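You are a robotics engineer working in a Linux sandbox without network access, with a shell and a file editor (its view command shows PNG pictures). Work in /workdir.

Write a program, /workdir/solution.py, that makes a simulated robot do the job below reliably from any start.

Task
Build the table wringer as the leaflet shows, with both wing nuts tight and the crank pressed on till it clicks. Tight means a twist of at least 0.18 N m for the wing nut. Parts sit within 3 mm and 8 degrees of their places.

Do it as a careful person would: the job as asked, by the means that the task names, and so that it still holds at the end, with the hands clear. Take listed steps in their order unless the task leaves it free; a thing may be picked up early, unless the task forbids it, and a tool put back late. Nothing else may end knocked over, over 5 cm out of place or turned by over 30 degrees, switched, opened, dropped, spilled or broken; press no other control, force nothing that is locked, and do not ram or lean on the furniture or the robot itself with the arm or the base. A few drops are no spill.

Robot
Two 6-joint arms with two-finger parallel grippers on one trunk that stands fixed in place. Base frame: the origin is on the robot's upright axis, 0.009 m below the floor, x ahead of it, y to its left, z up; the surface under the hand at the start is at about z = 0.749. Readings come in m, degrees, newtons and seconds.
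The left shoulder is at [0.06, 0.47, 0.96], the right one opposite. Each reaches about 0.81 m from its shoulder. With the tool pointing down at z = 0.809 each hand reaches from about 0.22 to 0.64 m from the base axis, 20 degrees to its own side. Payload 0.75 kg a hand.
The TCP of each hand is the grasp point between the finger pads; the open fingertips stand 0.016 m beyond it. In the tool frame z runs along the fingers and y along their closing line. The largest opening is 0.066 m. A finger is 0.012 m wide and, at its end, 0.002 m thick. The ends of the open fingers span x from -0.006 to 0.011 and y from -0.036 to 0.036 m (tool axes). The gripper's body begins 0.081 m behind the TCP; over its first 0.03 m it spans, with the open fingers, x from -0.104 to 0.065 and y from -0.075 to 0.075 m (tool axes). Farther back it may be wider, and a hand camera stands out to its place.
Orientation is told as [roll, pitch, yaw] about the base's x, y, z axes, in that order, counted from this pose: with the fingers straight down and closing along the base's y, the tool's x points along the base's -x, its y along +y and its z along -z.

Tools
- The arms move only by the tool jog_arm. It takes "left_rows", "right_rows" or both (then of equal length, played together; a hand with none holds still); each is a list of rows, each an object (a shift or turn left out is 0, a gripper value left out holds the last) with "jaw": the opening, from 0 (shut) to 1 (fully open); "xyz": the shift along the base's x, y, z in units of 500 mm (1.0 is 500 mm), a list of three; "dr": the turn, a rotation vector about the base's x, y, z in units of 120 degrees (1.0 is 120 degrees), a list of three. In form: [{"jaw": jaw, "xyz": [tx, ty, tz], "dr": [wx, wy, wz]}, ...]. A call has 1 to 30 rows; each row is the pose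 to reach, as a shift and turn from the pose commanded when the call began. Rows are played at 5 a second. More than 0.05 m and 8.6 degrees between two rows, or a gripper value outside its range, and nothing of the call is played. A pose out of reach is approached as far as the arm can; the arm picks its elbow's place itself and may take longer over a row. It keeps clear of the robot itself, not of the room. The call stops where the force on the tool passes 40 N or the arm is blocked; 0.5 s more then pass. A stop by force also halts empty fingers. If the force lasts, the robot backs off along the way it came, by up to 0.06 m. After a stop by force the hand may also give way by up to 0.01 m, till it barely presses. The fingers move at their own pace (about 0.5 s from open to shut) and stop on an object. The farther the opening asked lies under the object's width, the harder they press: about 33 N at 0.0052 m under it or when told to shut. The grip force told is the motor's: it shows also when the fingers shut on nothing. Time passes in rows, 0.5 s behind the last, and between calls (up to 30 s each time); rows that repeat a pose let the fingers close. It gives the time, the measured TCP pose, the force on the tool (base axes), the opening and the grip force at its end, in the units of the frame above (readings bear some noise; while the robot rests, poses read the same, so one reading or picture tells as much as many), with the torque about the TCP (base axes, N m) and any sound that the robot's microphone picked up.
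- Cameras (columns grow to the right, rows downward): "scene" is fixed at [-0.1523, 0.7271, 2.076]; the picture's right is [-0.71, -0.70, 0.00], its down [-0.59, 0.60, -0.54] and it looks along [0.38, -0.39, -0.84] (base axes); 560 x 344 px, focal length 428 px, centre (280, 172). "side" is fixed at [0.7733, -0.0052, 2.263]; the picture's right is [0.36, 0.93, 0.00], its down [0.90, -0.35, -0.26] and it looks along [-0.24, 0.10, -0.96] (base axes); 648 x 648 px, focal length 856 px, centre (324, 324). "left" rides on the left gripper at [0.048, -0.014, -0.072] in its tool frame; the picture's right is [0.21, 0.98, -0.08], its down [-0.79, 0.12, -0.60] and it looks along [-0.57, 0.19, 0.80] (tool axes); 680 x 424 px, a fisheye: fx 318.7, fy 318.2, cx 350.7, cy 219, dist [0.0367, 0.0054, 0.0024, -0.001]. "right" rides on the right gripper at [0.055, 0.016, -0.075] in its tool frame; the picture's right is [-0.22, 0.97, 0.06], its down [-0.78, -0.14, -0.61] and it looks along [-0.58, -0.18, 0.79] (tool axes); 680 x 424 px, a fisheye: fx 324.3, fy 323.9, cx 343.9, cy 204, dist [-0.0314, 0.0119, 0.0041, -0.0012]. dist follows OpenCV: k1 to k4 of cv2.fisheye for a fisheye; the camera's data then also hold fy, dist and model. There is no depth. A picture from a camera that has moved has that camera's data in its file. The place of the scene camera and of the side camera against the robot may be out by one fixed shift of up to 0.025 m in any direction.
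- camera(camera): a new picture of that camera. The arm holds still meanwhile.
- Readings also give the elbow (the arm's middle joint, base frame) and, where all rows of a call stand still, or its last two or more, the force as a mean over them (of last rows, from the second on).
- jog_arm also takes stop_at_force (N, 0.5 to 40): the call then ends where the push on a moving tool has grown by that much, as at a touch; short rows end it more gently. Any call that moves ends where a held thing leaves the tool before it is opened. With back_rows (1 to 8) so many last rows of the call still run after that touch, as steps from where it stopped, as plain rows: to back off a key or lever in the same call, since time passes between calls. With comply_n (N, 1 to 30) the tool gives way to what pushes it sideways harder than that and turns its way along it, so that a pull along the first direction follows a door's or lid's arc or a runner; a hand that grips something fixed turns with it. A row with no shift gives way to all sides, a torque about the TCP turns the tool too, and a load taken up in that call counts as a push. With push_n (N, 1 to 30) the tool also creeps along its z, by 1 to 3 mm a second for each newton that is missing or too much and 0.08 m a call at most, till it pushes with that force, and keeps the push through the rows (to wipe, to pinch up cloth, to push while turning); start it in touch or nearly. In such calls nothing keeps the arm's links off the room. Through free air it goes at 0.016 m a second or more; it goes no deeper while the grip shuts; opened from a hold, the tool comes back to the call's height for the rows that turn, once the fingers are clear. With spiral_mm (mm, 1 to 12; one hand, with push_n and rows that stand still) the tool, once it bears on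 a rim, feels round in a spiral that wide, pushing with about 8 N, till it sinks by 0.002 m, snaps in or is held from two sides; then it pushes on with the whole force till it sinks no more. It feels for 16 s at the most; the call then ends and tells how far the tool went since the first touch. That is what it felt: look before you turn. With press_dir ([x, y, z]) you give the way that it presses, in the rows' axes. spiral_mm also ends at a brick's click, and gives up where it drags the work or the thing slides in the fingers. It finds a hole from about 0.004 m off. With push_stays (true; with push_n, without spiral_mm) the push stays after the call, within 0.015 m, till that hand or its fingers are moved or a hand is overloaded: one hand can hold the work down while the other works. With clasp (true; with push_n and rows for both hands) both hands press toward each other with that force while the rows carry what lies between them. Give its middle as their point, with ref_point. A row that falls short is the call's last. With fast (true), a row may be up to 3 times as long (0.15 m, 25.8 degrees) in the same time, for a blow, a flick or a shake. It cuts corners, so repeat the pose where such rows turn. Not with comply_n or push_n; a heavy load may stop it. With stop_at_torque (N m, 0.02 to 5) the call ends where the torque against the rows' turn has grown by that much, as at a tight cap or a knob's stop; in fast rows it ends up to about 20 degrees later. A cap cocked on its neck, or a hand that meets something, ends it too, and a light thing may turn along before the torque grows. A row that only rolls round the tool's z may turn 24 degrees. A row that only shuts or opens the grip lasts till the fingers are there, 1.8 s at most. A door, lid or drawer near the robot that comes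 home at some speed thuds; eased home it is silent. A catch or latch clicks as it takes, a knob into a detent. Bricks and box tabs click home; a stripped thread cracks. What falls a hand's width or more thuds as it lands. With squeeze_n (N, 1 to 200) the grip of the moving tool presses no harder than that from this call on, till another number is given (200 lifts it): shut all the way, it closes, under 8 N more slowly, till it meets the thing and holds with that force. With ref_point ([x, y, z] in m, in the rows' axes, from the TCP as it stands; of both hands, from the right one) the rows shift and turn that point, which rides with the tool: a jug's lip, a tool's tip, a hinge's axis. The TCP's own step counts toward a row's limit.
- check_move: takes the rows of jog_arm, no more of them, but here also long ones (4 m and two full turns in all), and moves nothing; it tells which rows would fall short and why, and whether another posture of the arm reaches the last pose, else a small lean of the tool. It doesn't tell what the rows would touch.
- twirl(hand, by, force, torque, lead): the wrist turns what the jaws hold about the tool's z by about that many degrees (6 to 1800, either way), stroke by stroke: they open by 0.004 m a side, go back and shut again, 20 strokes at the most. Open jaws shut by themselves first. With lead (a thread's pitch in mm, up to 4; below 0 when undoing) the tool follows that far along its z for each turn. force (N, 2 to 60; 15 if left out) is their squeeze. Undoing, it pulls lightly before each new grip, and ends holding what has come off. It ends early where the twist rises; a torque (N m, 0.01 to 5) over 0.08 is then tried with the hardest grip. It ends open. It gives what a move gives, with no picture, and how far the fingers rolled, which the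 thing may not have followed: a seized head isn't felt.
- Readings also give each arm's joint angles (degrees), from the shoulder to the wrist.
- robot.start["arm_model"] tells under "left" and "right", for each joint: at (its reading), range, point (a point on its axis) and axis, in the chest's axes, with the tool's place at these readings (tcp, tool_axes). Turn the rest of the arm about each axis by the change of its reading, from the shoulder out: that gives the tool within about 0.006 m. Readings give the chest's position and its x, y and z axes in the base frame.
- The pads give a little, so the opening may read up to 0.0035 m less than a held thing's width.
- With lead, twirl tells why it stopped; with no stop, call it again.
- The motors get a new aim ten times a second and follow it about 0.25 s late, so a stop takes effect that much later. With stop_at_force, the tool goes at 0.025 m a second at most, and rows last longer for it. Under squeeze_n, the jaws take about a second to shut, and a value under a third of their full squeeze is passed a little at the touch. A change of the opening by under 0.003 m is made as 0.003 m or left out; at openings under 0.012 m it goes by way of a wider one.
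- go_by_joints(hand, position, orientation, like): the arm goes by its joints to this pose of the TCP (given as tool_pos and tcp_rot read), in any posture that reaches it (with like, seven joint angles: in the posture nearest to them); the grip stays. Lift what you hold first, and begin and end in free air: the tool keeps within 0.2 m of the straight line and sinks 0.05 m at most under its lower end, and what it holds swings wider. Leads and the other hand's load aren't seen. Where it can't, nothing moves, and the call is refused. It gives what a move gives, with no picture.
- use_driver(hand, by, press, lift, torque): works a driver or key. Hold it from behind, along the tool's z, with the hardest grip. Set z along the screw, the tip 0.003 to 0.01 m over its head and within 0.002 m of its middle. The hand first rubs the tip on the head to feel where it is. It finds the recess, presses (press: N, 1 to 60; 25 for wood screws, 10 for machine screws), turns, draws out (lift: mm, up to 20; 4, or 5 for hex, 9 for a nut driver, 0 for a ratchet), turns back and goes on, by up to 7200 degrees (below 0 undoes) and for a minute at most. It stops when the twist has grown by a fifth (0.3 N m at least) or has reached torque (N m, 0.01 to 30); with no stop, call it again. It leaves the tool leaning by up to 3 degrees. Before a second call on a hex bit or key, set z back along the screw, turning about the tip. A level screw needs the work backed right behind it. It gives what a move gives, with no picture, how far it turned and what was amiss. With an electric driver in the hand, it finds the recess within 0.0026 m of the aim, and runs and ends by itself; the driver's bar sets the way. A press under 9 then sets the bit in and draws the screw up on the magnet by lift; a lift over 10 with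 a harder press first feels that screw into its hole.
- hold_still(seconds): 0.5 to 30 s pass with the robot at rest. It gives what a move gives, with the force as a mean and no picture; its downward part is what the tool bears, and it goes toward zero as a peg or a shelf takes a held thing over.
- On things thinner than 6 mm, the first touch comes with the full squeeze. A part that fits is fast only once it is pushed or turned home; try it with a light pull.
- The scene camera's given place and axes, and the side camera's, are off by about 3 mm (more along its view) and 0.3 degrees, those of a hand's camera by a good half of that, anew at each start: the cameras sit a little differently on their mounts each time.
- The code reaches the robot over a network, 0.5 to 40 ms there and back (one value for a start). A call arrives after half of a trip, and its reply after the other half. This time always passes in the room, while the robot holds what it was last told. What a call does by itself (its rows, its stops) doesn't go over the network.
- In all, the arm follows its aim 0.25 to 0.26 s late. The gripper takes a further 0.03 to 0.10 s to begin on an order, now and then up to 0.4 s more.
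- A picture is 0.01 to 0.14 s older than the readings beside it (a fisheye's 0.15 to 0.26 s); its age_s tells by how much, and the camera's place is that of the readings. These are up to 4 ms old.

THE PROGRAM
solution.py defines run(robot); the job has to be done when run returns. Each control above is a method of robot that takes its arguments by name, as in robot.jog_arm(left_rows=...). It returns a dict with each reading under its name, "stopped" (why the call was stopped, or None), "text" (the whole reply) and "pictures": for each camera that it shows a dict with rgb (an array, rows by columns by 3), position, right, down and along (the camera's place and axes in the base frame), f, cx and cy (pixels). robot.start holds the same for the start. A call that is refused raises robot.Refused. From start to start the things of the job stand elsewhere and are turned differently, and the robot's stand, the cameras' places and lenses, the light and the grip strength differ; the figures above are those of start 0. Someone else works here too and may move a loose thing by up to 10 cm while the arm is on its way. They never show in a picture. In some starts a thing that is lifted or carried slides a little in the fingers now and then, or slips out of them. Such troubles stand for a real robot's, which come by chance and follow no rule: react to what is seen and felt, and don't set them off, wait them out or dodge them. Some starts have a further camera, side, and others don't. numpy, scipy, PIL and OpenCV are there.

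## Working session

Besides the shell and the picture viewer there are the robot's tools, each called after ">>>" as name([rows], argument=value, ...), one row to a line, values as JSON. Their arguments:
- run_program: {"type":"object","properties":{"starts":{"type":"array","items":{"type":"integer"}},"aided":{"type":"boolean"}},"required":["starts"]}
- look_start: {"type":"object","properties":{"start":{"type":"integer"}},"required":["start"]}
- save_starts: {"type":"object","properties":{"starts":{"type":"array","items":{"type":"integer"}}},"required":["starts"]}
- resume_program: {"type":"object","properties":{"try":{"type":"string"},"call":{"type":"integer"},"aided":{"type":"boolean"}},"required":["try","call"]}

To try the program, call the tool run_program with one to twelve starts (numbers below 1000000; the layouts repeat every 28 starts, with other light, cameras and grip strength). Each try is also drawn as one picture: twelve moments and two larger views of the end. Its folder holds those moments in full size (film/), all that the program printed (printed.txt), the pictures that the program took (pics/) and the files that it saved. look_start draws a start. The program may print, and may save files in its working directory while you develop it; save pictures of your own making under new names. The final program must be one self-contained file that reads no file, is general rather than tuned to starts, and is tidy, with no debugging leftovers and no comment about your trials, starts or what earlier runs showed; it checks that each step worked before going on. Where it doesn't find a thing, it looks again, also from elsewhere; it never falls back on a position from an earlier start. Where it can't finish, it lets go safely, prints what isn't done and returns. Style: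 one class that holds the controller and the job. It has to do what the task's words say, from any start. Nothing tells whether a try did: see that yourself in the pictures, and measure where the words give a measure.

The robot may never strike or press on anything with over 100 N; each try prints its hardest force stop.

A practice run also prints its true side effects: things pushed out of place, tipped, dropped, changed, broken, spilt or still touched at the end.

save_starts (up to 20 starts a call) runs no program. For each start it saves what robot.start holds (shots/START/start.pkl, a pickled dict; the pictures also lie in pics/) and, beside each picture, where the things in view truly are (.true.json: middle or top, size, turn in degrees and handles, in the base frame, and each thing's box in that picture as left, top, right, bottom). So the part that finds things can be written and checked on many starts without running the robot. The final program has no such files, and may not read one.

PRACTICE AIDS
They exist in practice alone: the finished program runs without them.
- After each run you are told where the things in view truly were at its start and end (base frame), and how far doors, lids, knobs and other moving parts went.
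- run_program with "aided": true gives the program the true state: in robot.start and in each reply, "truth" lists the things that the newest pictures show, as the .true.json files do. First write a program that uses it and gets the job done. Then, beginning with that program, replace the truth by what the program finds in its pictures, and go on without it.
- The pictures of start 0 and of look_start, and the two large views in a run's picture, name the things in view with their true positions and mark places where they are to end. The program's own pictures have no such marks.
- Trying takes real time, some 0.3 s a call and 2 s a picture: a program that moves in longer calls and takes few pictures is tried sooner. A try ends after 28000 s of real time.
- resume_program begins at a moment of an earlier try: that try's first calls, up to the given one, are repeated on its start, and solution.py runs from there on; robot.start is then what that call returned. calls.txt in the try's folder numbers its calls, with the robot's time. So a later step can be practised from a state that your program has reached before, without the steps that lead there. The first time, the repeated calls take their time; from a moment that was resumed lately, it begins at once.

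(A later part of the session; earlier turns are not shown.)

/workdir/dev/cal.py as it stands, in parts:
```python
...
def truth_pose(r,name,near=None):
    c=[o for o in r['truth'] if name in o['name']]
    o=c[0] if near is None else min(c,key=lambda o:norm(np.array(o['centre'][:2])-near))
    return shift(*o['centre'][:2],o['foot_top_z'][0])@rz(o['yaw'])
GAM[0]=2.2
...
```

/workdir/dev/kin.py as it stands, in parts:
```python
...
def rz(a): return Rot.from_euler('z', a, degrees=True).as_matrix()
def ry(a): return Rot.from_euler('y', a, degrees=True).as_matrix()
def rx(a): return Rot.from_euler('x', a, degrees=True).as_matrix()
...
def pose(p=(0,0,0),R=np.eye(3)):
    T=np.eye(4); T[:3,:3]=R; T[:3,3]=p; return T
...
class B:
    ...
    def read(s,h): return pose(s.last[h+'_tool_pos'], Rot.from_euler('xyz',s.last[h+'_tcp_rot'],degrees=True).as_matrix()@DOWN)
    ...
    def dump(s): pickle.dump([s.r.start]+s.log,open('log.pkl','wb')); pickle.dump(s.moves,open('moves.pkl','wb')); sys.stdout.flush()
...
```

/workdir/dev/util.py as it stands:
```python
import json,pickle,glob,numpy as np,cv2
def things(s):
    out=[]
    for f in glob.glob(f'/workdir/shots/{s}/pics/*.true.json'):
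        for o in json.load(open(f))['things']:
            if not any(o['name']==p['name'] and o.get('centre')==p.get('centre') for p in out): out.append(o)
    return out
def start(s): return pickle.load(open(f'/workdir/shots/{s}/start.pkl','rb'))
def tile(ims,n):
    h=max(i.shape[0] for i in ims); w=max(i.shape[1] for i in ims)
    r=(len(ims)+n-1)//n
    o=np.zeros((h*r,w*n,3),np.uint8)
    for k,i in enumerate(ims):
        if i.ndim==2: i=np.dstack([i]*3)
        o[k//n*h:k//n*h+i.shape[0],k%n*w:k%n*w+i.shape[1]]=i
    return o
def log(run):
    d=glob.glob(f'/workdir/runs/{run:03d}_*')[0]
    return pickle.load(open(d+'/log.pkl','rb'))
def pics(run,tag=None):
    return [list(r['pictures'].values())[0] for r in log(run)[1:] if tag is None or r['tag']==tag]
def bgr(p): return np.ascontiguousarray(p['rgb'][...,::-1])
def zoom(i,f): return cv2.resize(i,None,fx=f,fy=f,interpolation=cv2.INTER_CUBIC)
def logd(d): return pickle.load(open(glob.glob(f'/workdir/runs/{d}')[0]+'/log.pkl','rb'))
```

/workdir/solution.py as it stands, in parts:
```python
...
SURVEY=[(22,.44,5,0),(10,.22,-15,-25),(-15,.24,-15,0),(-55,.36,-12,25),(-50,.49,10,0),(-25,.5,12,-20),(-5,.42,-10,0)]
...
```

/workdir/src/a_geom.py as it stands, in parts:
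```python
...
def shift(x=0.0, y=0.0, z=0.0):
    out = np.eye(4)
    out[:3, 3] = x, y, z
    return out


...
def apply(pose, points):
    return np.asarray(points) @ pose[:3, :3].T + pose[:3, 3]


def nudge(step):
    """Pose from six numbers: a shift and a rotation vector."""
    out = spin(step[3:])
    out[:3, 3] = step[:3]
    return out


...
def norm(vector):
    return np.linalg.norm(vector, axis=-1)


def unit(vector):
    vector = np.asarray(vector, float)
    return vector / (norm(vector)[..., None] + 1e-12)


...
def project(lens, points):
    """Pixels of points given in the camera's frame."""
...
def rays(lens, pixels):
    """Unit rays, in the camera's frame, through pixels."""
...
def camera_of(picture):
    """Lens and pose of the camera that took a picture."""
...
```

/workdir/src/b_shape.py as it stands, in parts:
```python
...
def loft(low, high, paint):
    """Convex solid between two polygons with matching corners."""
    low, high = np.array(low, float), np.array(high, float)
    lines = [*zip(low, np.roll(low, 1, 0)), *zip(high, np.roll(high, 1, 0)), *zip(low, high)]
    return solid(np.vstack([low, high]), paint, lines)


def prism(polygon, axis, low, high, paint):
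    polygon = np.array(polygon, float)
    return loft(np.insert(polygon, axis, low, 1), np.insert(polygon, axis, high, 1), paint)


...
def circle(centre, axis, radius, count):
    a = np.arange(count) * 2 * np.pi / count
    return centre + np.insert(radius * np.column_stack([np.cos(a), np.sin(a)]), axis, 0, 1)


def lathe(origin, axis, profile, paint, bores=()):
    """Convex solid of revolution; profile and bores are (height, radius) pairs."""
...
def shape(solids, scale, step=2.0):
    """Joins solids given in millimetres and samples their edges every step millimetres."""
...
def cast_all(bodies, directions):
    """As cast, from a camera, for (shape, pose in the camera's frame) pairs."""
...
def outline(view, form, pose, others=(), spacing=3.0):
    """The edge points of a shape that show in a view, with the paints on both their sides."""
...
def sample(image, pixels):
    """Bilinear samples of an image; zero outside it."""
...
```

```bash
cd /workdir
cat > src/c_parts.py <<'E'

# ---------------------------------------------------------------- the kit, in millimetres

PAINTS = ["none", "table", "green", "steel", "wood", "brass", "red", "cream", "grey", "white",
          "black"]
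SIDES = (1, -1)
CHEEK, STUD = 135.0, 21.5   # the slotted cheeks along the frame's x, their studs along its y
POST_TOP, STUD_TOP, SLOT_FLOOR = 179.7, 206.0, 60.0


def frame_solids():
    solids = [box(-155, 155, -68, 68, 0, 7, "green")]
    for end in SIDES:
        x0, x1 = end * CHEEK - 10, end * CHEEK + 10
        solids += [box(end * 101.5, end * 104.5, -49.5, 49.5, 7, 13, "green"),
                   box(-101.5, 101.5, end * 46.5, end * 49.5, 7, 13, "green"),
                   prism([(-62, 7), (62, 7), (31, 40), (-31, 40)], 0, x0, x1, "green"),
                   box(x0, x1, -6.75, 6.75, 40, SLOT_FLOOR, "green"),
                   lathe((end * CHEEK, STUD, 0), 2,
                         [(POST_TOP, 3), (STUD_TOP - 1, 3), (STUD_TOP, 2)], "steel")]
        for s in SIDES:
            post = [(s * 6.75, 40), (s * 31, 40), (s * 31, 156), (s * 13, 156), (s * 6.75, 148)]
            solids += [prism(post, 0, x0, x1, "green"),
                       box(x0, x1, s * 13, s * 31, 156, POST_TOP, "green")]
    return solids


def pan_solids():
    def ring(x, y, c):
        half = [(x, y - c), (x - c, y), (c - x, y), (-x, y - c)]
        return half + [(-a, -b) for a, b in half]
    outer, inner = ring(100, 45, 3.5), ring(97.5, 42.5, 2.5)
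    walls = [prism([outer[i - 1], outer[i], inner[i], inner[i - 1]], 2, 0, 18, "white")
             for i in range(8)]
    return [prism(inner, 2, 0, 2, "white"), *walls]


def bearing_solids():
    ears = [box(a * 11, a * 15.5, b * 6, b * 17, 0, 20, "wood") for a in SIDES for b in SIDES]
    return [box(-15.5, 15.5, -6, 6, 0, 15.5, "wood"), *ears]


def roller_solids(paint, reach):
    return [lathe((0, 0, 0), 0, [(-113.5, 20), (113.5, 20)], paint),
            lathe((0, 0, 0), 0, [(-156, 5), (-113.5, 5)], "steel"),
            lathe((0, 0, 0), 0, [(113.5, 5), (reach, 5)], "steel")]


def block_solids():
    flanges = [box(s * 11, s * 15.5, -17, 17, 0, 34.5, "brass") for s in SIDES]
    return [box(-11, 11, -6, 6, 0, 34.5, "brass"), *flanges,
            lathe((0, 0, 0), 2, [(34.5, 3), (46, 3)], "brass")]


def buffer_solids():
    return [lathe((0, 0, 0), 2, [(0, 10.5), (19, 10.5)], "red", [(0, 4.25), (19, 4.25)])]


def bar_solids():
    solids = [box(-115, 115, -16, 16, 0, 14, "green")]
    for end in SIDES:
        solids += [box(end * 115, end * 155, -31, 31, 0, 14, "green"),
                   lathe((end * CHEEK, STUD, 0), 2, [(13, 4.25), (14.05, 4.25)], "black")]
    return solids


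def nut_solids():
    wing = np.array([(7, 1), (16.5, 12), (18, 20), (13.7, 21), (5.6, 10.5)])
    return [lathe((0, 0, 0), 2, [(0, 7.2), (12, 6)], "steel", [(0, 3.5), (12, 3.5)]),
            *(prism(wing * (s, 1), 0, -1.5, 1.5, "steel") for s in SIDES)]


def crank_solids():
    return [lathe((0, 0, 0), 2, [(0, 13), (28, 13)], "green"), box(0, 64, -8, 8, 23, 28, "green"),
            lathe((56, 0, 0), 2, [(28, 8), (48, 10.5), (68, 11), (88, 8)], "red")]


def rest_solids():
    solids = [box(-130, 130, -4.2, 4.2, 0, 3, "wood")]
    for end in SIDES:
        solids.append(box(end * 130, end * 141, -58, 58, 0, 20, "wood"))
        solids += [box(end * 130, end * 141, y - 2.5, y + 2.5, 20, 28, "wood")
                   for y in (-47.5, -25, 25, 47.5)]
    return solids


def finger_solids(opening, knuckles=False):
    """The two fingers in the tool's frame; they toe in, so they hold with their tips."""
    def section(side, z, x0, x1, y0, y1):
        return [(x, side * (opening / 2 + y), z)
                for x, y in ((x0, y0), (x1, y0), (x1, y1), (x0, y1))]
    solids = [loft(section(s, 16, -2.6, 7.6, 0, 2), section(s, -30, -18.8, 16.8, 4.5, 22), "black")
              for s in SIDES]
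    if knuckles:
        for s in SIDES:
            middle = section(s, -44, -25, 26, 3, 31)
            solids += [loft(section(s, -30, -19, 17, 4, 22), middle, "black"),
                       loft(middle, section(s, -80, -37, 30, 3, 38), "black")]
    return solids

E
cat > src/d_arm.py <<'E'

# ---------------------------------------------------------------- the arms

HANDS = ("left", "right")
SHOULDER = {"left": np.array([0.06, 0.47, 0.96]), "right": np.array([0.06, -0.47, 0.96])}
OUTWARD = {"left": 1, "right": -1}
UPPER_ARM, FOREARM, HAND, ELBOW_BEND = 0.3059, 0.3, 0.1997, 11.23
JOINT_LOW = np.array([-100.0, -95, 20, -168, -98, -168])
JOINT_HIGH = np.array([100.0, 66, 168, 168, 121, 168])
DOWN = np.diag([-1.0, 1.0, -1.0, 1.0])


def forward(hand, joints):
    """Pose of the tool for six joint angles."""
    waist, shoulder, elbow, twist, pitch, roll = joints
    return (shift(*SHOULDER[hand]) @ rz(waist) @ ry(shoulder + ELBOW_BEND) @ shift(z=UPPER_ARM)
            @ ry(elbow - ELBOW_BEND) @ shift(z=FOREARM) @ rz(twist) @ ry(pitch) @ rz(roll)
            @ shift(z=HAND))


def postures(hand, poses):
    """Joint angles that reach the poses, once for each way of bending the wrist."""
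    wrist = poses[..., :3, 3] - HAND * poses[..., :3, 2] - SHOULDER[hand]
    bend = np.arccos(np.clip((norm(wrist) ** 2 - UPPER_ARM ** 2 - FOREARM ** 2)
                             / (2 * UPPER_ARM * FOREARM), -1, 1))
    waist = np.arctan2(wrist[..., 1], wrist[..., 0])
    lean = (np.arctan2(norm(wrist[..., :2]), wrist[..., 2])
            - np.arctan2(FOREARM * np.sin(bend), UPPER_ARM + FOREARM * np.cos(bend)))
    cw, sw, cf, sf = np.cos(waist), np.sin(waist), np.cos(lean + bend), np.sin(lean + bend)
    forearm = np.stack([cw * cf, sw * cf, -sf, -sw, cw, 0 * cw, cw * sf, sw * sf, cf], -1)
    m = forearm.reshape(*waist.shape, 3, 3) @ poses[..., :3, :3]
    both = [np.stack([waist, lean, bend, np.arctan2(s * m[..., 1, 2], s * m[..., 0, 2]),
                      s * np.arccos(np.clip(m[..., 2, 2], -1, 1)),
                      np.arctan2(s * m[..., 2, 1], -s * m[..., 2, 0])], -1) for s in SIDES]
    return np.degrees(np.stack(both, -2)) + [0, -ELBOW_BEND, ELBOW_BEND, 0, 0, 0]


def leeway(joints):
    """Degrees left to the nearest joint limit."""
    return np.minimum(joints - JOINT_LOW, JOINT_HIGH - joints).min(-1)


def read_joints(reply, hand):
    side = -OUTWARD[hand]
    return np.delete(reply[hand + "_joint angles"], 2) * [side, 1, 1, side, 1, side]


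def read_tool(reply, hand):
    roll, pitch, yaw = reply[hand + "_tcp_rot"]
    return shift(*reply[hand + "_tool_pos"]) @ rz(yaw) @ ry(pitch) @ rx(roll) @ DOWN


def polar(hand, azimuth, radius, height, tilt=0.0, roll=0.0):
    """A tool pose given round the hand's shoulder; tilt leans the fingers outward."""
    return (shift(*SHOULDER[hand][:2]) @ rz(azimuth) @ shift(radius, 0, height) @ ry(-tilt)
            @ rz(roll) @ DOWN)

E
cat > src/e_see.py <<'E'

# ---------------------------------------------------------------- seeing

# Each paint's log red/green, log blue/green and log brightness, less the table's: means, spreads.
TINTS = {
    "table": [(0.0, 0.0, 0.0, 0.04, 0.06, 0.3)],
    "green": [(-0.6, 0.05, -0.8, 0.2, 0.12, 0.7)],
    "steel": [(-0.15, 0.25, -0.3, 0.06, 0.1, 0.6)],
    "wood": [(0.05, -0.25, -0.5, 0.1, 0.25, 0.6)],
    "brass": [(0.15, -0.7, -0.7, 0.12, 0.35, 0.7)],
    "red": [(0.9, 0.0, -1.2, 0.3, 0.3, 0.6)],
    "cream": [(-0.1, 0.05, 0.15, 0.04, 0.08, 0.3)],
    "grey": [(-0.27, 0.3, -0.3, 0.06, 0.08, 0.4)],
    "white": [(-0.15, 0.22, 0.1, 0.04, 0.06, 0.3)],
    "black": [(-0.1, 0.2, -2.0, 0.12, 0.15, 0.5)],
}
FIELD_OF_VIEW = 62.0


def colours(rgb, blur=1.0):
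    level = np.log(cv2.GaussianBlur(rgb.astype(np.float32), (0, 0), blur) + 8)
    return level @ np.float32([[1, 0, 0], [-1, -1, 1], [0, 1, 0]])


def table_tint(pictures):
    """The commonest warm colour in a camera's pictures, which is the table's."""
    u, v, level = np.vstack([colours(rgb, 2)[:250:3, ::3].reshape(-1, 3) for rgb in pictures]).T
    warm = (level > 4.2) & (level < 5.5) & (u - v > 0.2)
    counts, us, vs = np.histogram2d(u[warm], v[warm], 100, [(-0.3, 0.7), (-0.9, 0.1)])
    i, j = np.unravel_index(cv2.GaussianBlur(counts, (0, 0), 3).argmax(), counts.shape)
    like = warm & (np.hypot(u - us[i], v - vs[j]) < 0.1)
    return np.median([u[like], v[like], level[like]], axis=1)


def paint_odds(rgb, tint):
    """For each pixel and paint, 0 to 255: how much more it is like that paint than the table."""
    colour = colours(rgb) - np.float32(tint)
    like = (norm(colour[::4, ::4, :2]) < 0.08) & (np.abs(colour[::4, ::4, 2]) < 0.8)
    if like.mean() > 0.03:
        colour[..., 2] -= np.median(colour[::4, ::4, 2][like])
    density = {name: sum(np.exp(-0.5 * np.square((colour - t[:3]) / t[3:]) @ np.ones(3, np.float32))
                         / t[3:].prod() for t in np.float32(tints)) / len(tints)
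               for name, tints in TINTS.items()}
    odds = np.zeros((*rgb.shape[:2], len(PAINTS)), np.uint8)
    for name, own in density.items():
        rival = 8.0 + (0 if name == "table" else 0.3 * density["table"])
        odds[..., PAINTS.index(name)] = 255 * own / (own + rival)
    return odds


def clear_field(lens, size, mount, opening):
    """One where a hand's camera looks past the fingers, else zero."""
    beams = rays(lens, np.dstack(np.meshgrid(np.arange(1, size[1], 3), np.arange(1, size[0], 3))))
    fingers = shape(finger_solids(opening / MM, True), 1.0, 100)
    free = np.isinf(cast_all([(fingers, inv(mount))], beams.reshape(-1, 3))[0])
    free = free.reshape(beams.shape[:2]) & (beams[..., 2] > np.cos(np.radians(FIELD_OF_VIEW)))
    clear = cv2.resize(free.astype(np.float32), size[::-1])
    return cv2.erode(clear, np.ones((7, 7)), borderValue=0)


def odds_at(view, pixels, paints):
    height, width = view.clear.shape
    x, y = np.clip(pixels[..., 0] + 0.5, 0, width - 1), np.clip(pixels[..., 1] + 0.5, 0, height - 1)
    return view.odds[y.astype(int), x.astype(int), paints] / np.float32(255)


def support(view, edge, pixels, blur):
    """How well, 0 to 1, the picture shows an outline's points at the given pixels."""
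    if blur not in view.blurred:
        image = cv2.GaussianBlur(view.rgb.astype(np.float32), (0, 0), 0.6 * blur)
        view.blurred[blur] = np.log(image + 20)
    across, along = blur * edge.normals, blur * edge.normals @ [[0, 1], [-1, 0]]
    step, drift = (norm(sample(view.blurred[blur], pixels + d) - sample(view.blurred[blur], pixels - d))
                   for d in (across, along))
    score = np.maximum(step - drift, 0) / (step + 0.12)
    for side, paint, other in ((-1, *edge.paints), (1, *edge.paints[::-1])):
        odds = odds_at(view, pixels + side * (blur + 1.5) * edge.normals,
                       np.where(paint > 0, paint, other))
        doubt = DOUBT[np.where(paint > 0, paint, other)]
        score = score * np.where(paint > 0, doubt + (1 - doubt) * odds,
                                 1 - (0.85 - 0.7 * doubt) * odds)
    return score * sample(view.clear, pixels)


DOUBT = np.array([{"wood": 0.6, "brass": 0.4, "steel": 0.3, "cream": 0.3, "white": 0.3,
                   "black": 0.3}.get(name, 0.1) for name in PAINTS])


def nearest_edges(view, edge, reach):
    """For each outline point, the likeliest edge within reach pixels across it, and its weight."""
    offsets = np.arange(-reach - 1, reach + 1.01, 0.5)
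    pixels = edge.pixels + offsets[:, None, None] * edge.normals
    light = sample(view.light, pixels)
    slope = norm(light[2:] - light[:-2])
    before, here, after = slope[:-2], slope[1:-1], slope[2:]
    weight = support(view, edge, pixels[2:-2], 1.2) * ((here >= before) & (here > after))
    offsets = offsets[2:-2, None] + 0.25 * (after - before) / np.maximum(
        2 * here - before - after, 1e-9)
    best = (weight * np.exp(-np.square(offsets / reach))).argmax(0), np.arange(len(edge.pixels))
    return edge.pixels + np.clip(offsets[best], -99, 99)[:, None] * edge.normals, weight[best]


def displaced(prior, steps, points):
    """Points of the outer frame after small motions about the prior's pivot, in its axes."""
    local = apply(inv(prior.pivot), points)
    turns = Rotation.from_rotvec(steps[:, 3:]).as_matrix()
    return apply(prior.pivot, local @ turns.transpose(0, 2, 1) + steps[:, None, :3])


def expect(form, pose, slack, axes=np.eye(4), about=None):
    """A prior for a fit; slack holds millimetres along and degrees about the given axes."""
    pivot = axes.copy()
    pivot[:3, 3] = apply(pose, form.centre) if about is None else about
    return Record(form=form, pose=pose, pivot=pivot,
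                  spread=np.array(slack, float) * np.repeat([MM, np.pi / 180], 3))


def stepped(prior, step):
    return prior.pivot @ nudge(step) @ inv(prior.pivot) @ prior.pose


def edges_in(view, form, pose, others, spacing=3.0):
    back = inv(view.pose)
    return outline(view, form, back @ pose, [(f, back @ p) for f, p in others], spacing)


def pixels_after(view, prior, edge, steps):
    points = displaced(prior, steps, apply(prior.pose, edge.points))
    return project(view.lens, apply(inv(view.pose), points))


def hunt(view, prior, others=(), count=1200):
    """Tries many poses round the prior, ever closer to the best; gives the step to that one."""
    best, dice = np.zeros(6), np.random.default_rng(0)
    for narrow, blur in ((1.2, 4.0), (0.45, 2.5), (0.15, 1.2)):
        edge = edges_in(view, prior.form, stepped(prior, best), others)
        if len(edge.pixels) < 8:
            break
        some = dice.permutation(len(edge.pixels))[:120]
        edge = Record(points=edge.points[some], normals=edge.normals[some],
                      paints=edge.paints[:, some])
        steps = best + np.vstack([np.zeros(6), dice.normal(size=(count, 6))]) * prior.spread * narrow
        score = support(view, edge, pixels_after(view, prior, edge, steps), blur).mean(1)
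        best = steps[(score - 0.002 * np.square(steps / prior.spread).sum(1)).argmax()]
        count = count // 2
    return best


def fit(views, prior, others=(), step=np.zeros(6), reaches=(6, 3, 2)):
    """Draws a shape's outline onto the pictures' edges; tells the pose and how well it shows."""
    probes = np.vstack([np.zeros(6), 1e-5 * np.eye(6)])
    firmness = np.diag(prior.spread ** -2.0)
    for reach in reaches:
        found = []
        for view in views:
            edge = edges_in(view, prior.form, stepped(prior, step), others)
            if len(edge.pixels) > 3:
                found.append((view, edge, *nearest_edges(view, edge, reach)))
        if not found:
            return Record(pose=prior.pose, score=0.0, count=0, firmness=firmness)
        weight, width = np.concatenate([item[3] for item in found]), max(reach / 4, 0.5)
        for _ in range(4):
            errors = np.hstack([((pixels_after(view, prior, edge, step + probes) - target)
                                 * edge.normals).sum(2) for view, edge, target, _ in found])
            slopes, errors = (errors[1:] - errors[0]) / 1e-5, errors[0]
            pull = slopes * weight / (width ** 2 + errors ** 2) / 4
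            step = step - np.linalg.solve(pull @ slopes.T + firmness,
                                          pull @ errors + firmness @ step)
    score = float((weight * np.exp(-0.5 * errors ** 2)).sum() / (len(weight) + 5))
    return Record(pose=stepped(prior, step), score=score, count=len(weight),
                  firmness=pull @ slopes.T + firmness)


def track(view, prior, others=()):
    return fit([view], prior, others, hunt(view, prior, others))


def probe_of(form, lie):
    """Points inside a shape that lies on the table, their paints, and a ring of points round it."""
    dice = np.random.default_rng(0)
    points = dice.uniform(form.low, form.high, (3000, 3))
    depth = np.maximum.reduceat(points @ form.planes[:, :3].T + form.planes[:, 3], form.starts, 1)
    inside = np.flatnonzero(depth.min(1) < 0)[:60 if form.radius > 0.05 else 16]
    corners = apply(lie, form.corners)
    hull = corners[ConvexHull(corners[:, :2]).vertices, :2]
    hull = np.vstack([hull, hull[:1]])
    way = np.concatenate([[0], np.cumsum(norm(np.diff(hull, axis=0)))])
    marks = np.linspace(0, way[-1], len(inside) * 2 // 3, endpoint=False)
    ring = np.column_stack([np.interp(marks, way, hull[:, i]) for i in range(2)])
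    ring += 0.014 * unit(np.roll(ring, -1, 0) - np.roll(ring, 1, 0)) @ [[0, -1], [1, 0]]
    height = min(apply(lie, form.centre)[2], 0.025)
    return Record(inside=apply(lie, points[inside]), paints=form.paints[depth[inside].argmin(1)],
                  ring=np.insert(ring, 2, height, 1))


def likeness(views, points, paints):
    """Mean odds, over the views that show them, that points bear the given paints."""
    total = weights = 0.0
    for view in views:
        seen = apply(inv(view.pose), points)
        pixels = project(view.lens, seen)
        weight = sample(view.clear, pixels) * np.minimum(0.4 / norm(seen), 1.3) ** 3
        total, weights = total + weight * odds_at(view, pixels, paints), weights + weight
    return (total + 0.015) / (weights + 0.05)


def sweep(views, form, lie, spots, yaws, most):
    """The poses, among spots on the table and yaws, where a shape's paints show best."""
    probe = probe_of(form, lie)
    middle = norm(probe.inside[:, :2]).argmin()
    paint = np.bincount(probe.paints).argmax()
    hint = likeness(views, spots + [0, 0, probe.inside[middle, 2]], probe.paints[middle])
    spots = spots[np.argsort(-hint)[:min(900, max(1, (hint > 0.35).sum()))]]
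    scores = np.array([
        likeness(views, spots[:, None] + apply(rz(yaw), probe.inside), probe.paints).mean(1)
        - 0.7 * likeness(views, spots[:, None] + apply(rz(yaw), probe.ring), paint).mean(1)
        for yaw in yaws])
    found = []
    while len(found) < most and scores.max() > -1:
        i, j = np.unravel_index(scores.argmax(), scores.shape)
        found.append(Record(pose=shift(*spots[j]) @ rz(yaws[i]) @ lie, score=scores[i, j]))
        scores[:, norm(spots - spots[j]) < 0.025] = -1
    return found

E
cat > dev/lib.py <<'E'
import sys,time,glob
from util import *
for f in sorted(glob.glob('/workdir/src/*.py')): exec(compile(open(f).read(),f,'exec'))
np.set_printoptions(suppress=True,precision=2,linewidth=200)
def tr(L,name):
    out=[]
    for r in L:
        for t in r['truth']:
            if name in t['name'] and not any(norm(np.subtract(t['centre'],u['centre']))<.004 for u in out): out.append(t)
    return out
def tpose(o): return shift(*o['centre'][:2],o['foot_top_z'][0])@rz(o['yaw'])
def draw(v,items,z=2,crop=None,gam=.7,others=()):
    im=zoom((255*(v.rgb[...,::-1]/255.)**gam).astype(np.uint8),z); c=(340*z,212*z)
    for n,(form,T) in enumerate(items):
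        o=edges_in(v,form,T,list(others)+[it for m,it in enumerate(items) if m!=n],1.5)
        for p in o.pixels: cv2.circle(im,tuple(np.round((p+.5)*z-.5).astype(int).tolist()),1 if z>=2 else 0,[(255,0,255),(255,255,0),(0,0,255)][n%3],-1)
        if n==0: c=project(v.lens,apply(inv(v.pose)@T,form.centre))*z
    return cv2.getRectSubPix(im,crop,(float(c[0]),float(c[1]))) if crop else im
def label(im,t): cv2.putText(im,t,(3,14),0,.45,(0,0,0),3); cv2.putText(im,t,(3,14),0,.45,(255,255,255),1); return im
E
cat > dev/t1.py <<'E'
from lib import *
from scipy.optimize import least_squares
def mk(r,tint,dm):
    h=list(r['pictures'])[0]; p=r['pictures'][h]; lens,C=camera_of(p); q=read_joints(r,h); mount=shift(*dm[h])@inv(read_tool(r,h))@C
    v=Record(hand=h,lens=lens,rgb=p['rgb'],joints=q,mount=mount,link=inv(forward(h,q))@read_tool(r,h)@mount,blurred={},tag=r['tag'],at=r.get('at'))
    v.light=cv2.GaussianBlur((p['rgb'].astype(np.float32)/255)**2.2,(0,0),.7); v.odds=paint_odds(p['rgb'],tint[h]); v.clear=clear_field(lens,(424,680),mount,r[h+'_width']); v.pose=forward(h,q)@v.link
    return v
def load(d):
    L=pickle.load(open(d+'/log.pkl','rb'))
    tint={h:table_tint([r['pictures'][h]['rgb'] for r in L[1:] if h in r['pictures'] and r['tag']=='survey']) for h in HANDS}
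    dm={h:np.zeros(3) for h in HANDS}
    for h in HANDS:
        V=[mk(r,tint,dm) for r in L[1:] if h in r['pictures'] and r['tag']=='survey'][:4]
        for v in V: v.pose=v.mount; v.clear=v.clear*0+1
        f=shape(finger_solids(66),1); pr=expect(f,shift(y=1.2*MM),(2,2,2,.1,.1,.1)); a=fit(V,pr,(),hunt(V[0],pr)); dm[h]=-a.pose[:3,3]
    return L,[mk(r,tint,dm) for r in L[1:] if list(r['pictures'])[0] in HANDS],tint,dm
if __name__=='__main__':
  for d in sorted(glob.glob('/workdir/runs/010_*')+glob.glob('/workdir/runs/008_*'))[int(sys.argv[1])::2]:
    if d.endswith('56'): continue
    t0=time.time(); L,V,tint,dm=load(d); o=tr(L,'frame')[0]; k=o['size'][2]/.206; F=tpose(o); t1=time.time()
    form=shape(frame_solids(),1,4); spots=np.array([(x,y,.74) for x in np.arange(.3,.85,.015) for y in np.arange(-.5,.8,.015)]); obs=[]; s=''
    for i,v in enumerate(V):
        if v.tag!='survey': continue
        c=sweep([v],form,np.eye(4),spots,np.arange(0,180,10),1)[0]
        if c.score<.35: s+=' %s-(%.2f)'%(v.hand[0],c.score); continue
        pr=expect(form,c.pose,(12,12,25,3,3,4),v.pose); a=fit([v],pr,(),reaches=(25,15,10,6,3,2)); T=a.pose
        if (T[:3,0]@F[:3,0])<0: T=T@rz(180)
        s+=' %s(%.2f %.2f %d e%.0f)'%(v.hand[0],c.score,a.score,a.count,np.degrees(norm(gap(T,F)[3:]))); obs.append((i,inv(v.pose)@T,a.score,a.count,a.firmness,inv(v.pose)@pr.pivot))
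    print(d[-12:],'%.1f %.1fs'%(t1-t0,time.time()-t1),tint['left'],tint['right'],dm['left']*1e3,s,flush=True)
    pickle.dump(([(V[i].hand,V[i].joints,V[i].link,*r) for i,*r in obs],k,F),open(d+'/obs.pkl','wb'))
E
cd dev; export OMP_NUM_THREADS=1 OPENBLAS_NUM_THREADS=1; (python t1.py 0 > o0.txt 2>&1 &  python t1.py 1 > o1.txt 2>&1; wait); head -7 o0.txt
```

```text
/008_start10 2.5 0.6s [ 0.15 -0.28  5.04] [ 0.06 -0.38  5.36] [-0.39 -2.31  1.41]  l-(0.22) l-(0.17) l-(0.15) l(0.40 0.20 359 e3) l(0.42 0.17 386 e3) l-(0.34) l-(0.28) r-(0.23) r-(0.26) r-(0.23) r-(0.32) r-(0.35) r-(0.22) r-(0.31)
/008_start17 2.4 1.0s [ 0.21 -0.23  4.82] [ 0.17 -0.27  5.05] [-3.31 -0.08  2.41]  l(0.46 0.35 345 e3) l-(0.19) l-(0.13) l-(0.12) l(0.46 0.04 529 e11) l(0.54 0.42 309 e3) l(0.48 0.36 350 e4) r-(0.13) r-(0.15) r-(0.13) r-(0.23) r(0.45 0.33 446 e3) r-(0.22) r-(0.28)
s/008_start3 2.3 1.1s [ 0.17 -0.26  4.88] [ 0.23 -0.36  5.27] [-0.33 -2.32 -1.11]  l-(0.29) l-(0.30) l-(0.17) l(0.43 0.06 518 e5) l(0.50 0.35 503 e5) l(0.52 0.18 550 e3) l(0.55 0.32 477 e5) r-(0.13) r-(0.12) r-(0.15) r-(0.29) r(0.36 0.10 230 e72) r-(0.15) r(0.37 0.33 232 e6)
/010_start60 3.0 1.0s [ 0.16 -0.41  5.21] [ 0.09 -0.3   5.36] [ 1.64 -1.3  -1.73]  l(0.38 0.31 209 e7) l(0.39 0.19 386 e2) l(0.45 0.20 401 e4) l-(0.21) l(0.41 0.15 489 e2) l(0.45 0.29 586 e4) l(0.45 0.12 413 e4) r-(0.09) r-(0.07) r-(0.08) r-(0.19) r-(0.27) r-(0.09) r-(0.09)
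/010_start65 3.1 0.6s [ 0.15 -0.13  4.85] [ 0.14 -0.17  5.1 ] [ 0.04 -0.51  0.49]  l-(0.17) l-(0.24) l-(0.21) l-(0.31) l-(0.34) l-(0.22) l-(0.17) r-(0.16) r-(0.14) r-(0.14) r(0.37 0.24 243 e1) r(0.43 0.18 432 e3) r-(0.30) r-(0.24)
/010_start71 3.0 0.3s [ 0.07 -0.25  5.  ] [ 0.09 -0.17  5.22] [ 1.15 -2.1   2.85]  l-(0.11) l-(0.22) l-(0.23) l-(0.25) l-(0.31) l-(0.30) l-(0.26) r-(0.15) r-(0.13) r-(0.13) r-(0.27) r-(0.28) r-(0.18) r-(0.17)
/010_start75 2.8 0.6s [ 0.22 -0.32  5.03] [ 0.11 -0.27  5.09] [-0.98 -1.57  1.98]  l-(0.11) l-(0.26) l-(0.28) l(0.37 0.08 510 e12) l(0.37 0.29 196 e3) l(0.39 0.11 479 e7) l-(0.26) r-(0.10) r-(0.10) r-(0.11) r-(0.17) r-(0.16) r-(0.19) r-(0.14)
```

```bash
cd /workdir/dev; cat > t2.py <<'E'
from t1 import *
# bootstrap: calibrate each data run against truth
for d in sorted(glob.glob('/workdir/runs/010_*')+glob.glob('/workdir/runs/008_*'))[int(sys.argv[1])::2]:
    if d.endswith('56'): continue
    L,V,tint,dm=load(d); o=tr(L,'frame')[0]; k=o['size'][0]/.310; F=tpose(o)
    form=shape(frame_solids(),k,4); obs=[]; s=''; spots=np.array([(x,y,0) for x in np.arange(-.06,.061,.01) for y in np.arange(-.06,.061,.01)])+F[:3,3]
    for i,v in enumerate(V):
        c=colours(v.rgb)-tint[v.hand]; v.odds[...,2]=255*np.clip((-c[...,0]-.17)/.1,0,1)*np.clip((-c[...,0]-c[...,1])/.1,0,1)
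        c=sweep([v],form,np.eye(4),spots,o['yaw']+np.array([-3,0,3]),1)[0]
        if c.score<.35: continue
        pr=expect(form,c.pose,(12,12,15,3,3,4),v.pose); a=fit([v],pr,(),reaches=(25,15,10,6,3,2)); T=a.pose
        s+=' %s(%.2f %.2f %d e%.0f)'%(v.hand[0],c.score,a.score,a.count,np.degrees(norm(gap(T,F)[3:])))
        if a.score>.3: obs.append((v.hand,v.joints,v.link,inv(v.pose)@T,a.firmness,inv(v.pose)@pr.pivot))
    def res(x):
        out=[]
        for h,q,link,T,W,P in obs:
            C=forward(h,q+x[:12].reshape(2,6)[HANDS.index(h)])@link; out.append(gap(C@T,F@rz(x[12]))*[1e3,1e3,1e3,300,300,300])
        return np.concatenate(out+[x*.3])
    x=least_squares(res,np.zeros(13),loss='soft_l1',f_scale=2).x; r=res(x)[:-13].reshape(-1,6)
    print(d[-12:],[sum(o[0]==h for o in obs) for h in HANDS],np.round(x,1),np.round(np.sqrt((r**2).mean(0)),1),s if d.endswith('71') else '',flush=True)
    pickle.dump((obs,k,F,x),open(d+'/obs.pkl','wb'))
E
export OMP_NUM_THREADS=1 OPENBLAS_NUM_THREADS=1; (python t2.py 0 > o0.txt 2>&1 &  python t2.py 1 > o1.txt 2>&1; wait); cat o0.txt o1.txt
```

```text
/008_start10 [4, 3] [-0.4  0.3 -0.4  0.9  0.9  2.6 -0.9 -0.6  0.3  5.1 -0.7  1.1  0.2] [1.  1.2 0.9 2.7 2.  0.7] 
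/008_start17 [4, 1] [-0.9 -1.4  1.5  0.8 -2.7  1.1  0.8  0.8 -1.3 -2.   2.3  0.9 -0.8] [1.2 3.3 2.1 0.9 1.  0.2] 
s/008_start3 [4, 2] [-1.6  0.2 -0.2  4.6  0.4 -2.   1.2 -0.3  2.5 -0.  -4.1  2.1 -0.9] [1.8 1.1 4.9 4.7 3.4 6.7] 
/010_start60 [7, 2] [ 1.7  0.1  0.1 -3.5  1.4  1.8  0.8  0.4 -1.  -2.   0.3 -1.5  0.3] [7.6 6.5 3.2 5.9 9.9 4.5] 
/010_start65 [6, 6] [-1.1  1.1 -1.5  3.8  2.1  1.3  0.8 -0.4  0.4 -1.9 -1.2  1.9  0.7] [2.1 2.5 3.7 2.2 5.8 1.3] 
/010_start71 [6, 6] [ 0.1 -0.8  1.  -0.8 -1.1 -2.   0.3 -0.2  0.7 -1.2 -1.   2.4  0.1] [1.1 1.4 1.3 1.2 1.4 0.9]  l(0.73 0.46 435 e2) l(0.80 0.53 461 e3) l(0.65 0.57 397 e2) l(0.68 0.51 315 e2) l(0.63 0.53 625 e3) l(0.82 0.54 463 e2) r(0.74 0.63 355 e3) r(0.83 0.64 441 e3) r(0.65 0.64 308 e3) r(0.54 0.62 190 e3) r(0.48 0.51 244 e2) r(0.71 0.66 381 e3)
/010_start75 [5, 4] [-0.9 -2.9  3.6 -1.9 -4.3  1.5  1.2  0.2 -0.2 -3.3 -0.1  3.3  0.8] [3.3 4.1 7.4 8.3 8.5 4.6] 
/010_start80 [6, 5] [ 0.6 -1.5  2.  -2.  -1.6  3.5  0.8 -0.7  1.  -0.2 -1.7  3.8 -0.4] [6.6 6.8 4.1 5.  0.9 3.2] 
/008_start12 [6, 2] [ 0.9  0.6 -0.9 -1.7  1.8  3.4  0.2 -0.3 -0.5  0.2  0.7  3.1  0. ] [1.8 2.9 2.7 1.1 1.3 0.5] 
/008_start20 [4, 4] [-1.3  1.  -0.9  3.8  1.7 -1.4  1.   0.5 -0.7 -3.2  1.5 -1.2  0.6] [0.8 1.  2.2 1.3 0.8 0.8] 
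s/008_start8 [3, 4] [-1.5 -0.3  0.4  3.5 -0.8 -2.4  1.9 -2.6  5.2  0.2 -3.5  3.4 -0.4] [ 2.   4.3  0.4 13.4 10.7  2.7] 
/010_start57 [7, 5] [-0.6 -1.1  1.1  1.4 -1.3  3.2  0.9 -0.1  0.8 -3.4  0.3  3.2 -0.4] [7.1 6.8 3.2 6.2 5.9 5.9] 
/010_start62 [5, 4] [ 0.5 -1.4  1.8 -2.2 -1.8  5.2 -0.5  0.2 -0.5  0.7  2.   0.3 -0.2] [1.  1.2 1.8 1.5 1.2 2.1] 
/010_start70 [6, 4] [ 0.9 -0.5  0.6 -1.9 -0.4 -2.6  0.3 -1.3  2.3  0.3 -0.3  0.5 -0.4] [1.4 1.7 0.9 2.9 2.6 1.4] 
/010_start74 [6, 2] [ 1.5  0.8 -1.2 -2.1  2.8 -0.9 -1.9 -0.2  0.7  1.9  1.6 -6.1  0.9] [1.2 1.4 1.1 1.4 1.3 0.7] 
/010_start78 [7, 6] [-0.7 -0.  -0.   1.4 -1.2  0.1  1.4 -0.4  0.5 -3.4 -1.1  1.1  0.3] [2.7 2.5 2.2 2.3 9.5 2.3] 
/010_start83 [3, 8] [-0.4 -2.   2.6  0.3 -3.2 -4.  -1.5 -0.3  0.3  3.2  1.6  0.5 -0.2] [ 1.4  0.8  1.2  1.6 10.8  1.4] 
```

```bash
cd /workdir/dev; cat > t3.py <<'E'
from t1 import *
L=logd('009_start18')+logd('006_start18')[1:]; o=tr(L[:1],'frame')[0]; k=o['size'][0]/.310; F=tpose(o)
R=[r for r in L[1:] if 'left' in r['pictures'] and r['tag'] in ('cal','jaw','pan','bar','rest')]
tint={'left':table_tint([r['pictures']['left']['rgb'] for r in R[:20]])}; dm={'left':np.array([.44,-1.55,3.9])*MM}
form=shape(frame_solids(),k,4); obs=[]; off=pickle.load(open('off18.pkl','rb'))
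for r in R:
    v=mk(r,tint,dm); c=colours(v.rgb)-tint[v.hand]; v.odds[...,2]=255*np.clip((-c[...,0]-.17)/.1,0,1)*np.clip((-c[...,0]-c[...,1])/.1,0,1)
    v.pose=forward('left',v.joints+off)@v.link
    pr=expect(form,F,(5,5,5,.7,.7,1),v.pose); a=track(v,pr); pr=expect(form,a.pose,(12,12,15,3,3,4),v.pose); a=fit([v],pr)
    if a.score>.42 and a.count>250: obs.append(('left',v.joints,v.link,inv(v.pose)@a.pose,a.firmness,inv(v.pose)@pr.pivot))
print(len(obs)); pickle.dump((obs,k,F),open('obs18.pkl','wb'))
E
python t3.py; cat > t4.py <<'E'
from t1 import *
obs,k,F=pickle.load(open('obs18.pkl','rb'))
G=dict(off=(6,3.),frame=(3,3.),fz=(1,3),k=(1,1),toolr=(2,2.),toolt=(3,3.),baser=(2,1.),links=(2,3.),flex=(3,2.),gain=(6,2.),cos=(6,1.))
def model(P,h,q):
    g=lambda n:P.get(n,np.zeros(G[n][0]))
    T=forward(h,q); w=T[:3,3]-T[:3,2]*.12-SHOULDER[h]; r=norm(w[:2]); re=UPPER_ARM*np.sin(np.radians(q[1]+11.23))
    q=q+g('off')+g('gain')*(q-[0,10,90,0,80,0])/100+g('cos')*(1-np.cos(np.radians(q-[0,10,90,0,80,0])))+np.array([0,g('flex')[0]*(r+re)/.8,g('flex')[1]*(r-re)/.3,0,g('flex')[2]*np.sin(np.radians(q[1]+q[2]+q[4])),0])
    l=g('links')*MM
    return shift(*SHOULDER[h])@rx(g('baser')[0])@ry(g('baser')[1])@rz(q[0])@ry(q[1]+11.23)@shift(z=.3059+l[0])@ry(q[2]-11.23)@shift(z=.3+l[1])@rz(q[3])@ry(q[4])@rz(q[5])@shift(z=.1997)@shift(*g('toolt')*MM)@rx(g('toolr')[0])@ry(g('toolr')[1])
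def run(names):
    def un(x):
        P={};i=0
        for n in names: P[n]=x[i:i+G[n][0]]; i+=G[n][0]
        return P
    def res(x,raw=False):
        P=un(x); out=[]; Fr=shift(*P['frame'][:2]*MM,P['fz'][0]*MM)@F@rz(P['frame'][2])
        for h,q,link,T,W,Pv in obs:
            T=T.copy(); T[:3,3]*=1+P['k'][0]/100
            out.append(gap(model(P,h,q)@link,Fr@inv(T))*[1e3,1e3,1e3,300,300,300])
        return np.array(out) if raw else np.concatenate(out+[P[n]/G[n][1] for n in names])
    x=least_squares(res,np.zeros(sum(G[n][0] for n in names)),loss='soft_l1',f_scale=1.5).x
    r=res(x,True); print(names[4:],np.round(np.median(np.abs(r),0)*1.48,2),{n:np.round(v,1).tolist() for n,v in un(x).items()})
B=['off','frame','fz','k']
for ex in ([],['toolr'],['toolt'],['baser'],['links'],['flex'],['gain'],['gain','cos'],['toolr','toolt','baser','links','flex','gain']): run(B+ex)
E
python t4.py
```

```text
55
[] [0.82 0.75 0.91 1.83 0.96 0.88] {'off': [1.2, 0.2, 0.5, -1.9, 2.0, -1.2], 'frame': [-5.4, 1.2, 1.0], 'fz': [-4.3], 'k': [0.2]}
['toolr'] [0.84 0.67 0.85 1.63 0.94 0.86] {'off': [1.2, 0.2, 0.4, -2.0, 2.1, -1.2], 'frame': [-5.6, 1.2, 1.0], 'fz': [-4.3], 'k': [0.2], 'toolr': [-0.1, -0.1]}
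['toolt'] [0.79 0.71 0.77 1.9  0.96 0.75] {'off': [1.2, 0.3, 0.2, -1.9, 2.1, -1.2], 'frame': [-5.1, 1.1, 1.0], 'fz': [-6.1], 'k': [0.5], 'toolt': [0.9, 0.4, 1.3]}
['baser'] [0.79 0.72 0.79 0.96 0.94 0.81] {'off': [1.1, -0.5, 0.3, -1.8, 2.1, -1.3], 'frame': [-5.3, 1.3, 1.0], 'fz': [-3.1], 'k': [0.0], 'baser': [0.1, 0.7]}
['links'] [0.81 0.56 0.66 1.86 1.01 0.83] {'off': [1.0, 0.4, 0.1, -1.9, 2.1, -1.2], 'frame': [-10.4, 1.7, 0.8], 'fz': [-1.5], 'k': [-0.6], 'links': [-0.7, -5.0]}
['flex'] [0.76 0.73 0.58 1.87 1.23 0.86] {'off': [1.2, -0.1, 0.9, -1.9, 2.1, -1.2], 'frame': [-5.8, 1.2, 1.0], 'fz': [-3.7], 'k': [0.2], 'flex': [0.3, -0.4, 0.3]}
['gain'] [0.72 0.83 0.64 1.79 1.33 0.62] {'off': [1.2, -0.0, 0.5, -1.9, 2.3, -1.2], 'frame': [-6.5, 1.2, 0.9], 'fz': [-3.0], 'k': [0.2], 'gain': [0.2, 0.3, -0.1, -1.1, -0.9, -0.1]}
['gain', 'cos'] [0.75 0.77 0.72 1.85 1.29 0.61] {'off': [1.2, -0.1, 0.5, -1.9, 2.3, -1.2], 'frame': [-6.8, 1.2, 0.9], 'fz': [-2.9], 'k': [0.2], 'gain': [0.2, 0.3, -0.3, -1.0, -0.9, -0.1], 'cos': [-0.1, 0.4, 0.7, -0.1, -0.1, -0.0]}
['toolr', 'toolt', 'baser', 'links', 'flex', 'gain'] [0.79 0.76 0.9  0.63 0.76 0.65] {'off': [1.1, -0.5, 0.9, -1.8, 2.6, -1.3], 'frame': [-6.7, 1.3, 0.9], 'fz': [-1.5], 'k': [0.2], 'toolr': [-0.1, -0.1], 'toolt': [0.6, 0.5, 1.7], 'baser': [0.0, 0.7], 'links': [2.4, -2.2], 'flex': [0.2, -1.1, 0.2], 'gain': [0.3, -0.9, -0.3, -0.8, -0.8, -0.1]}
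```

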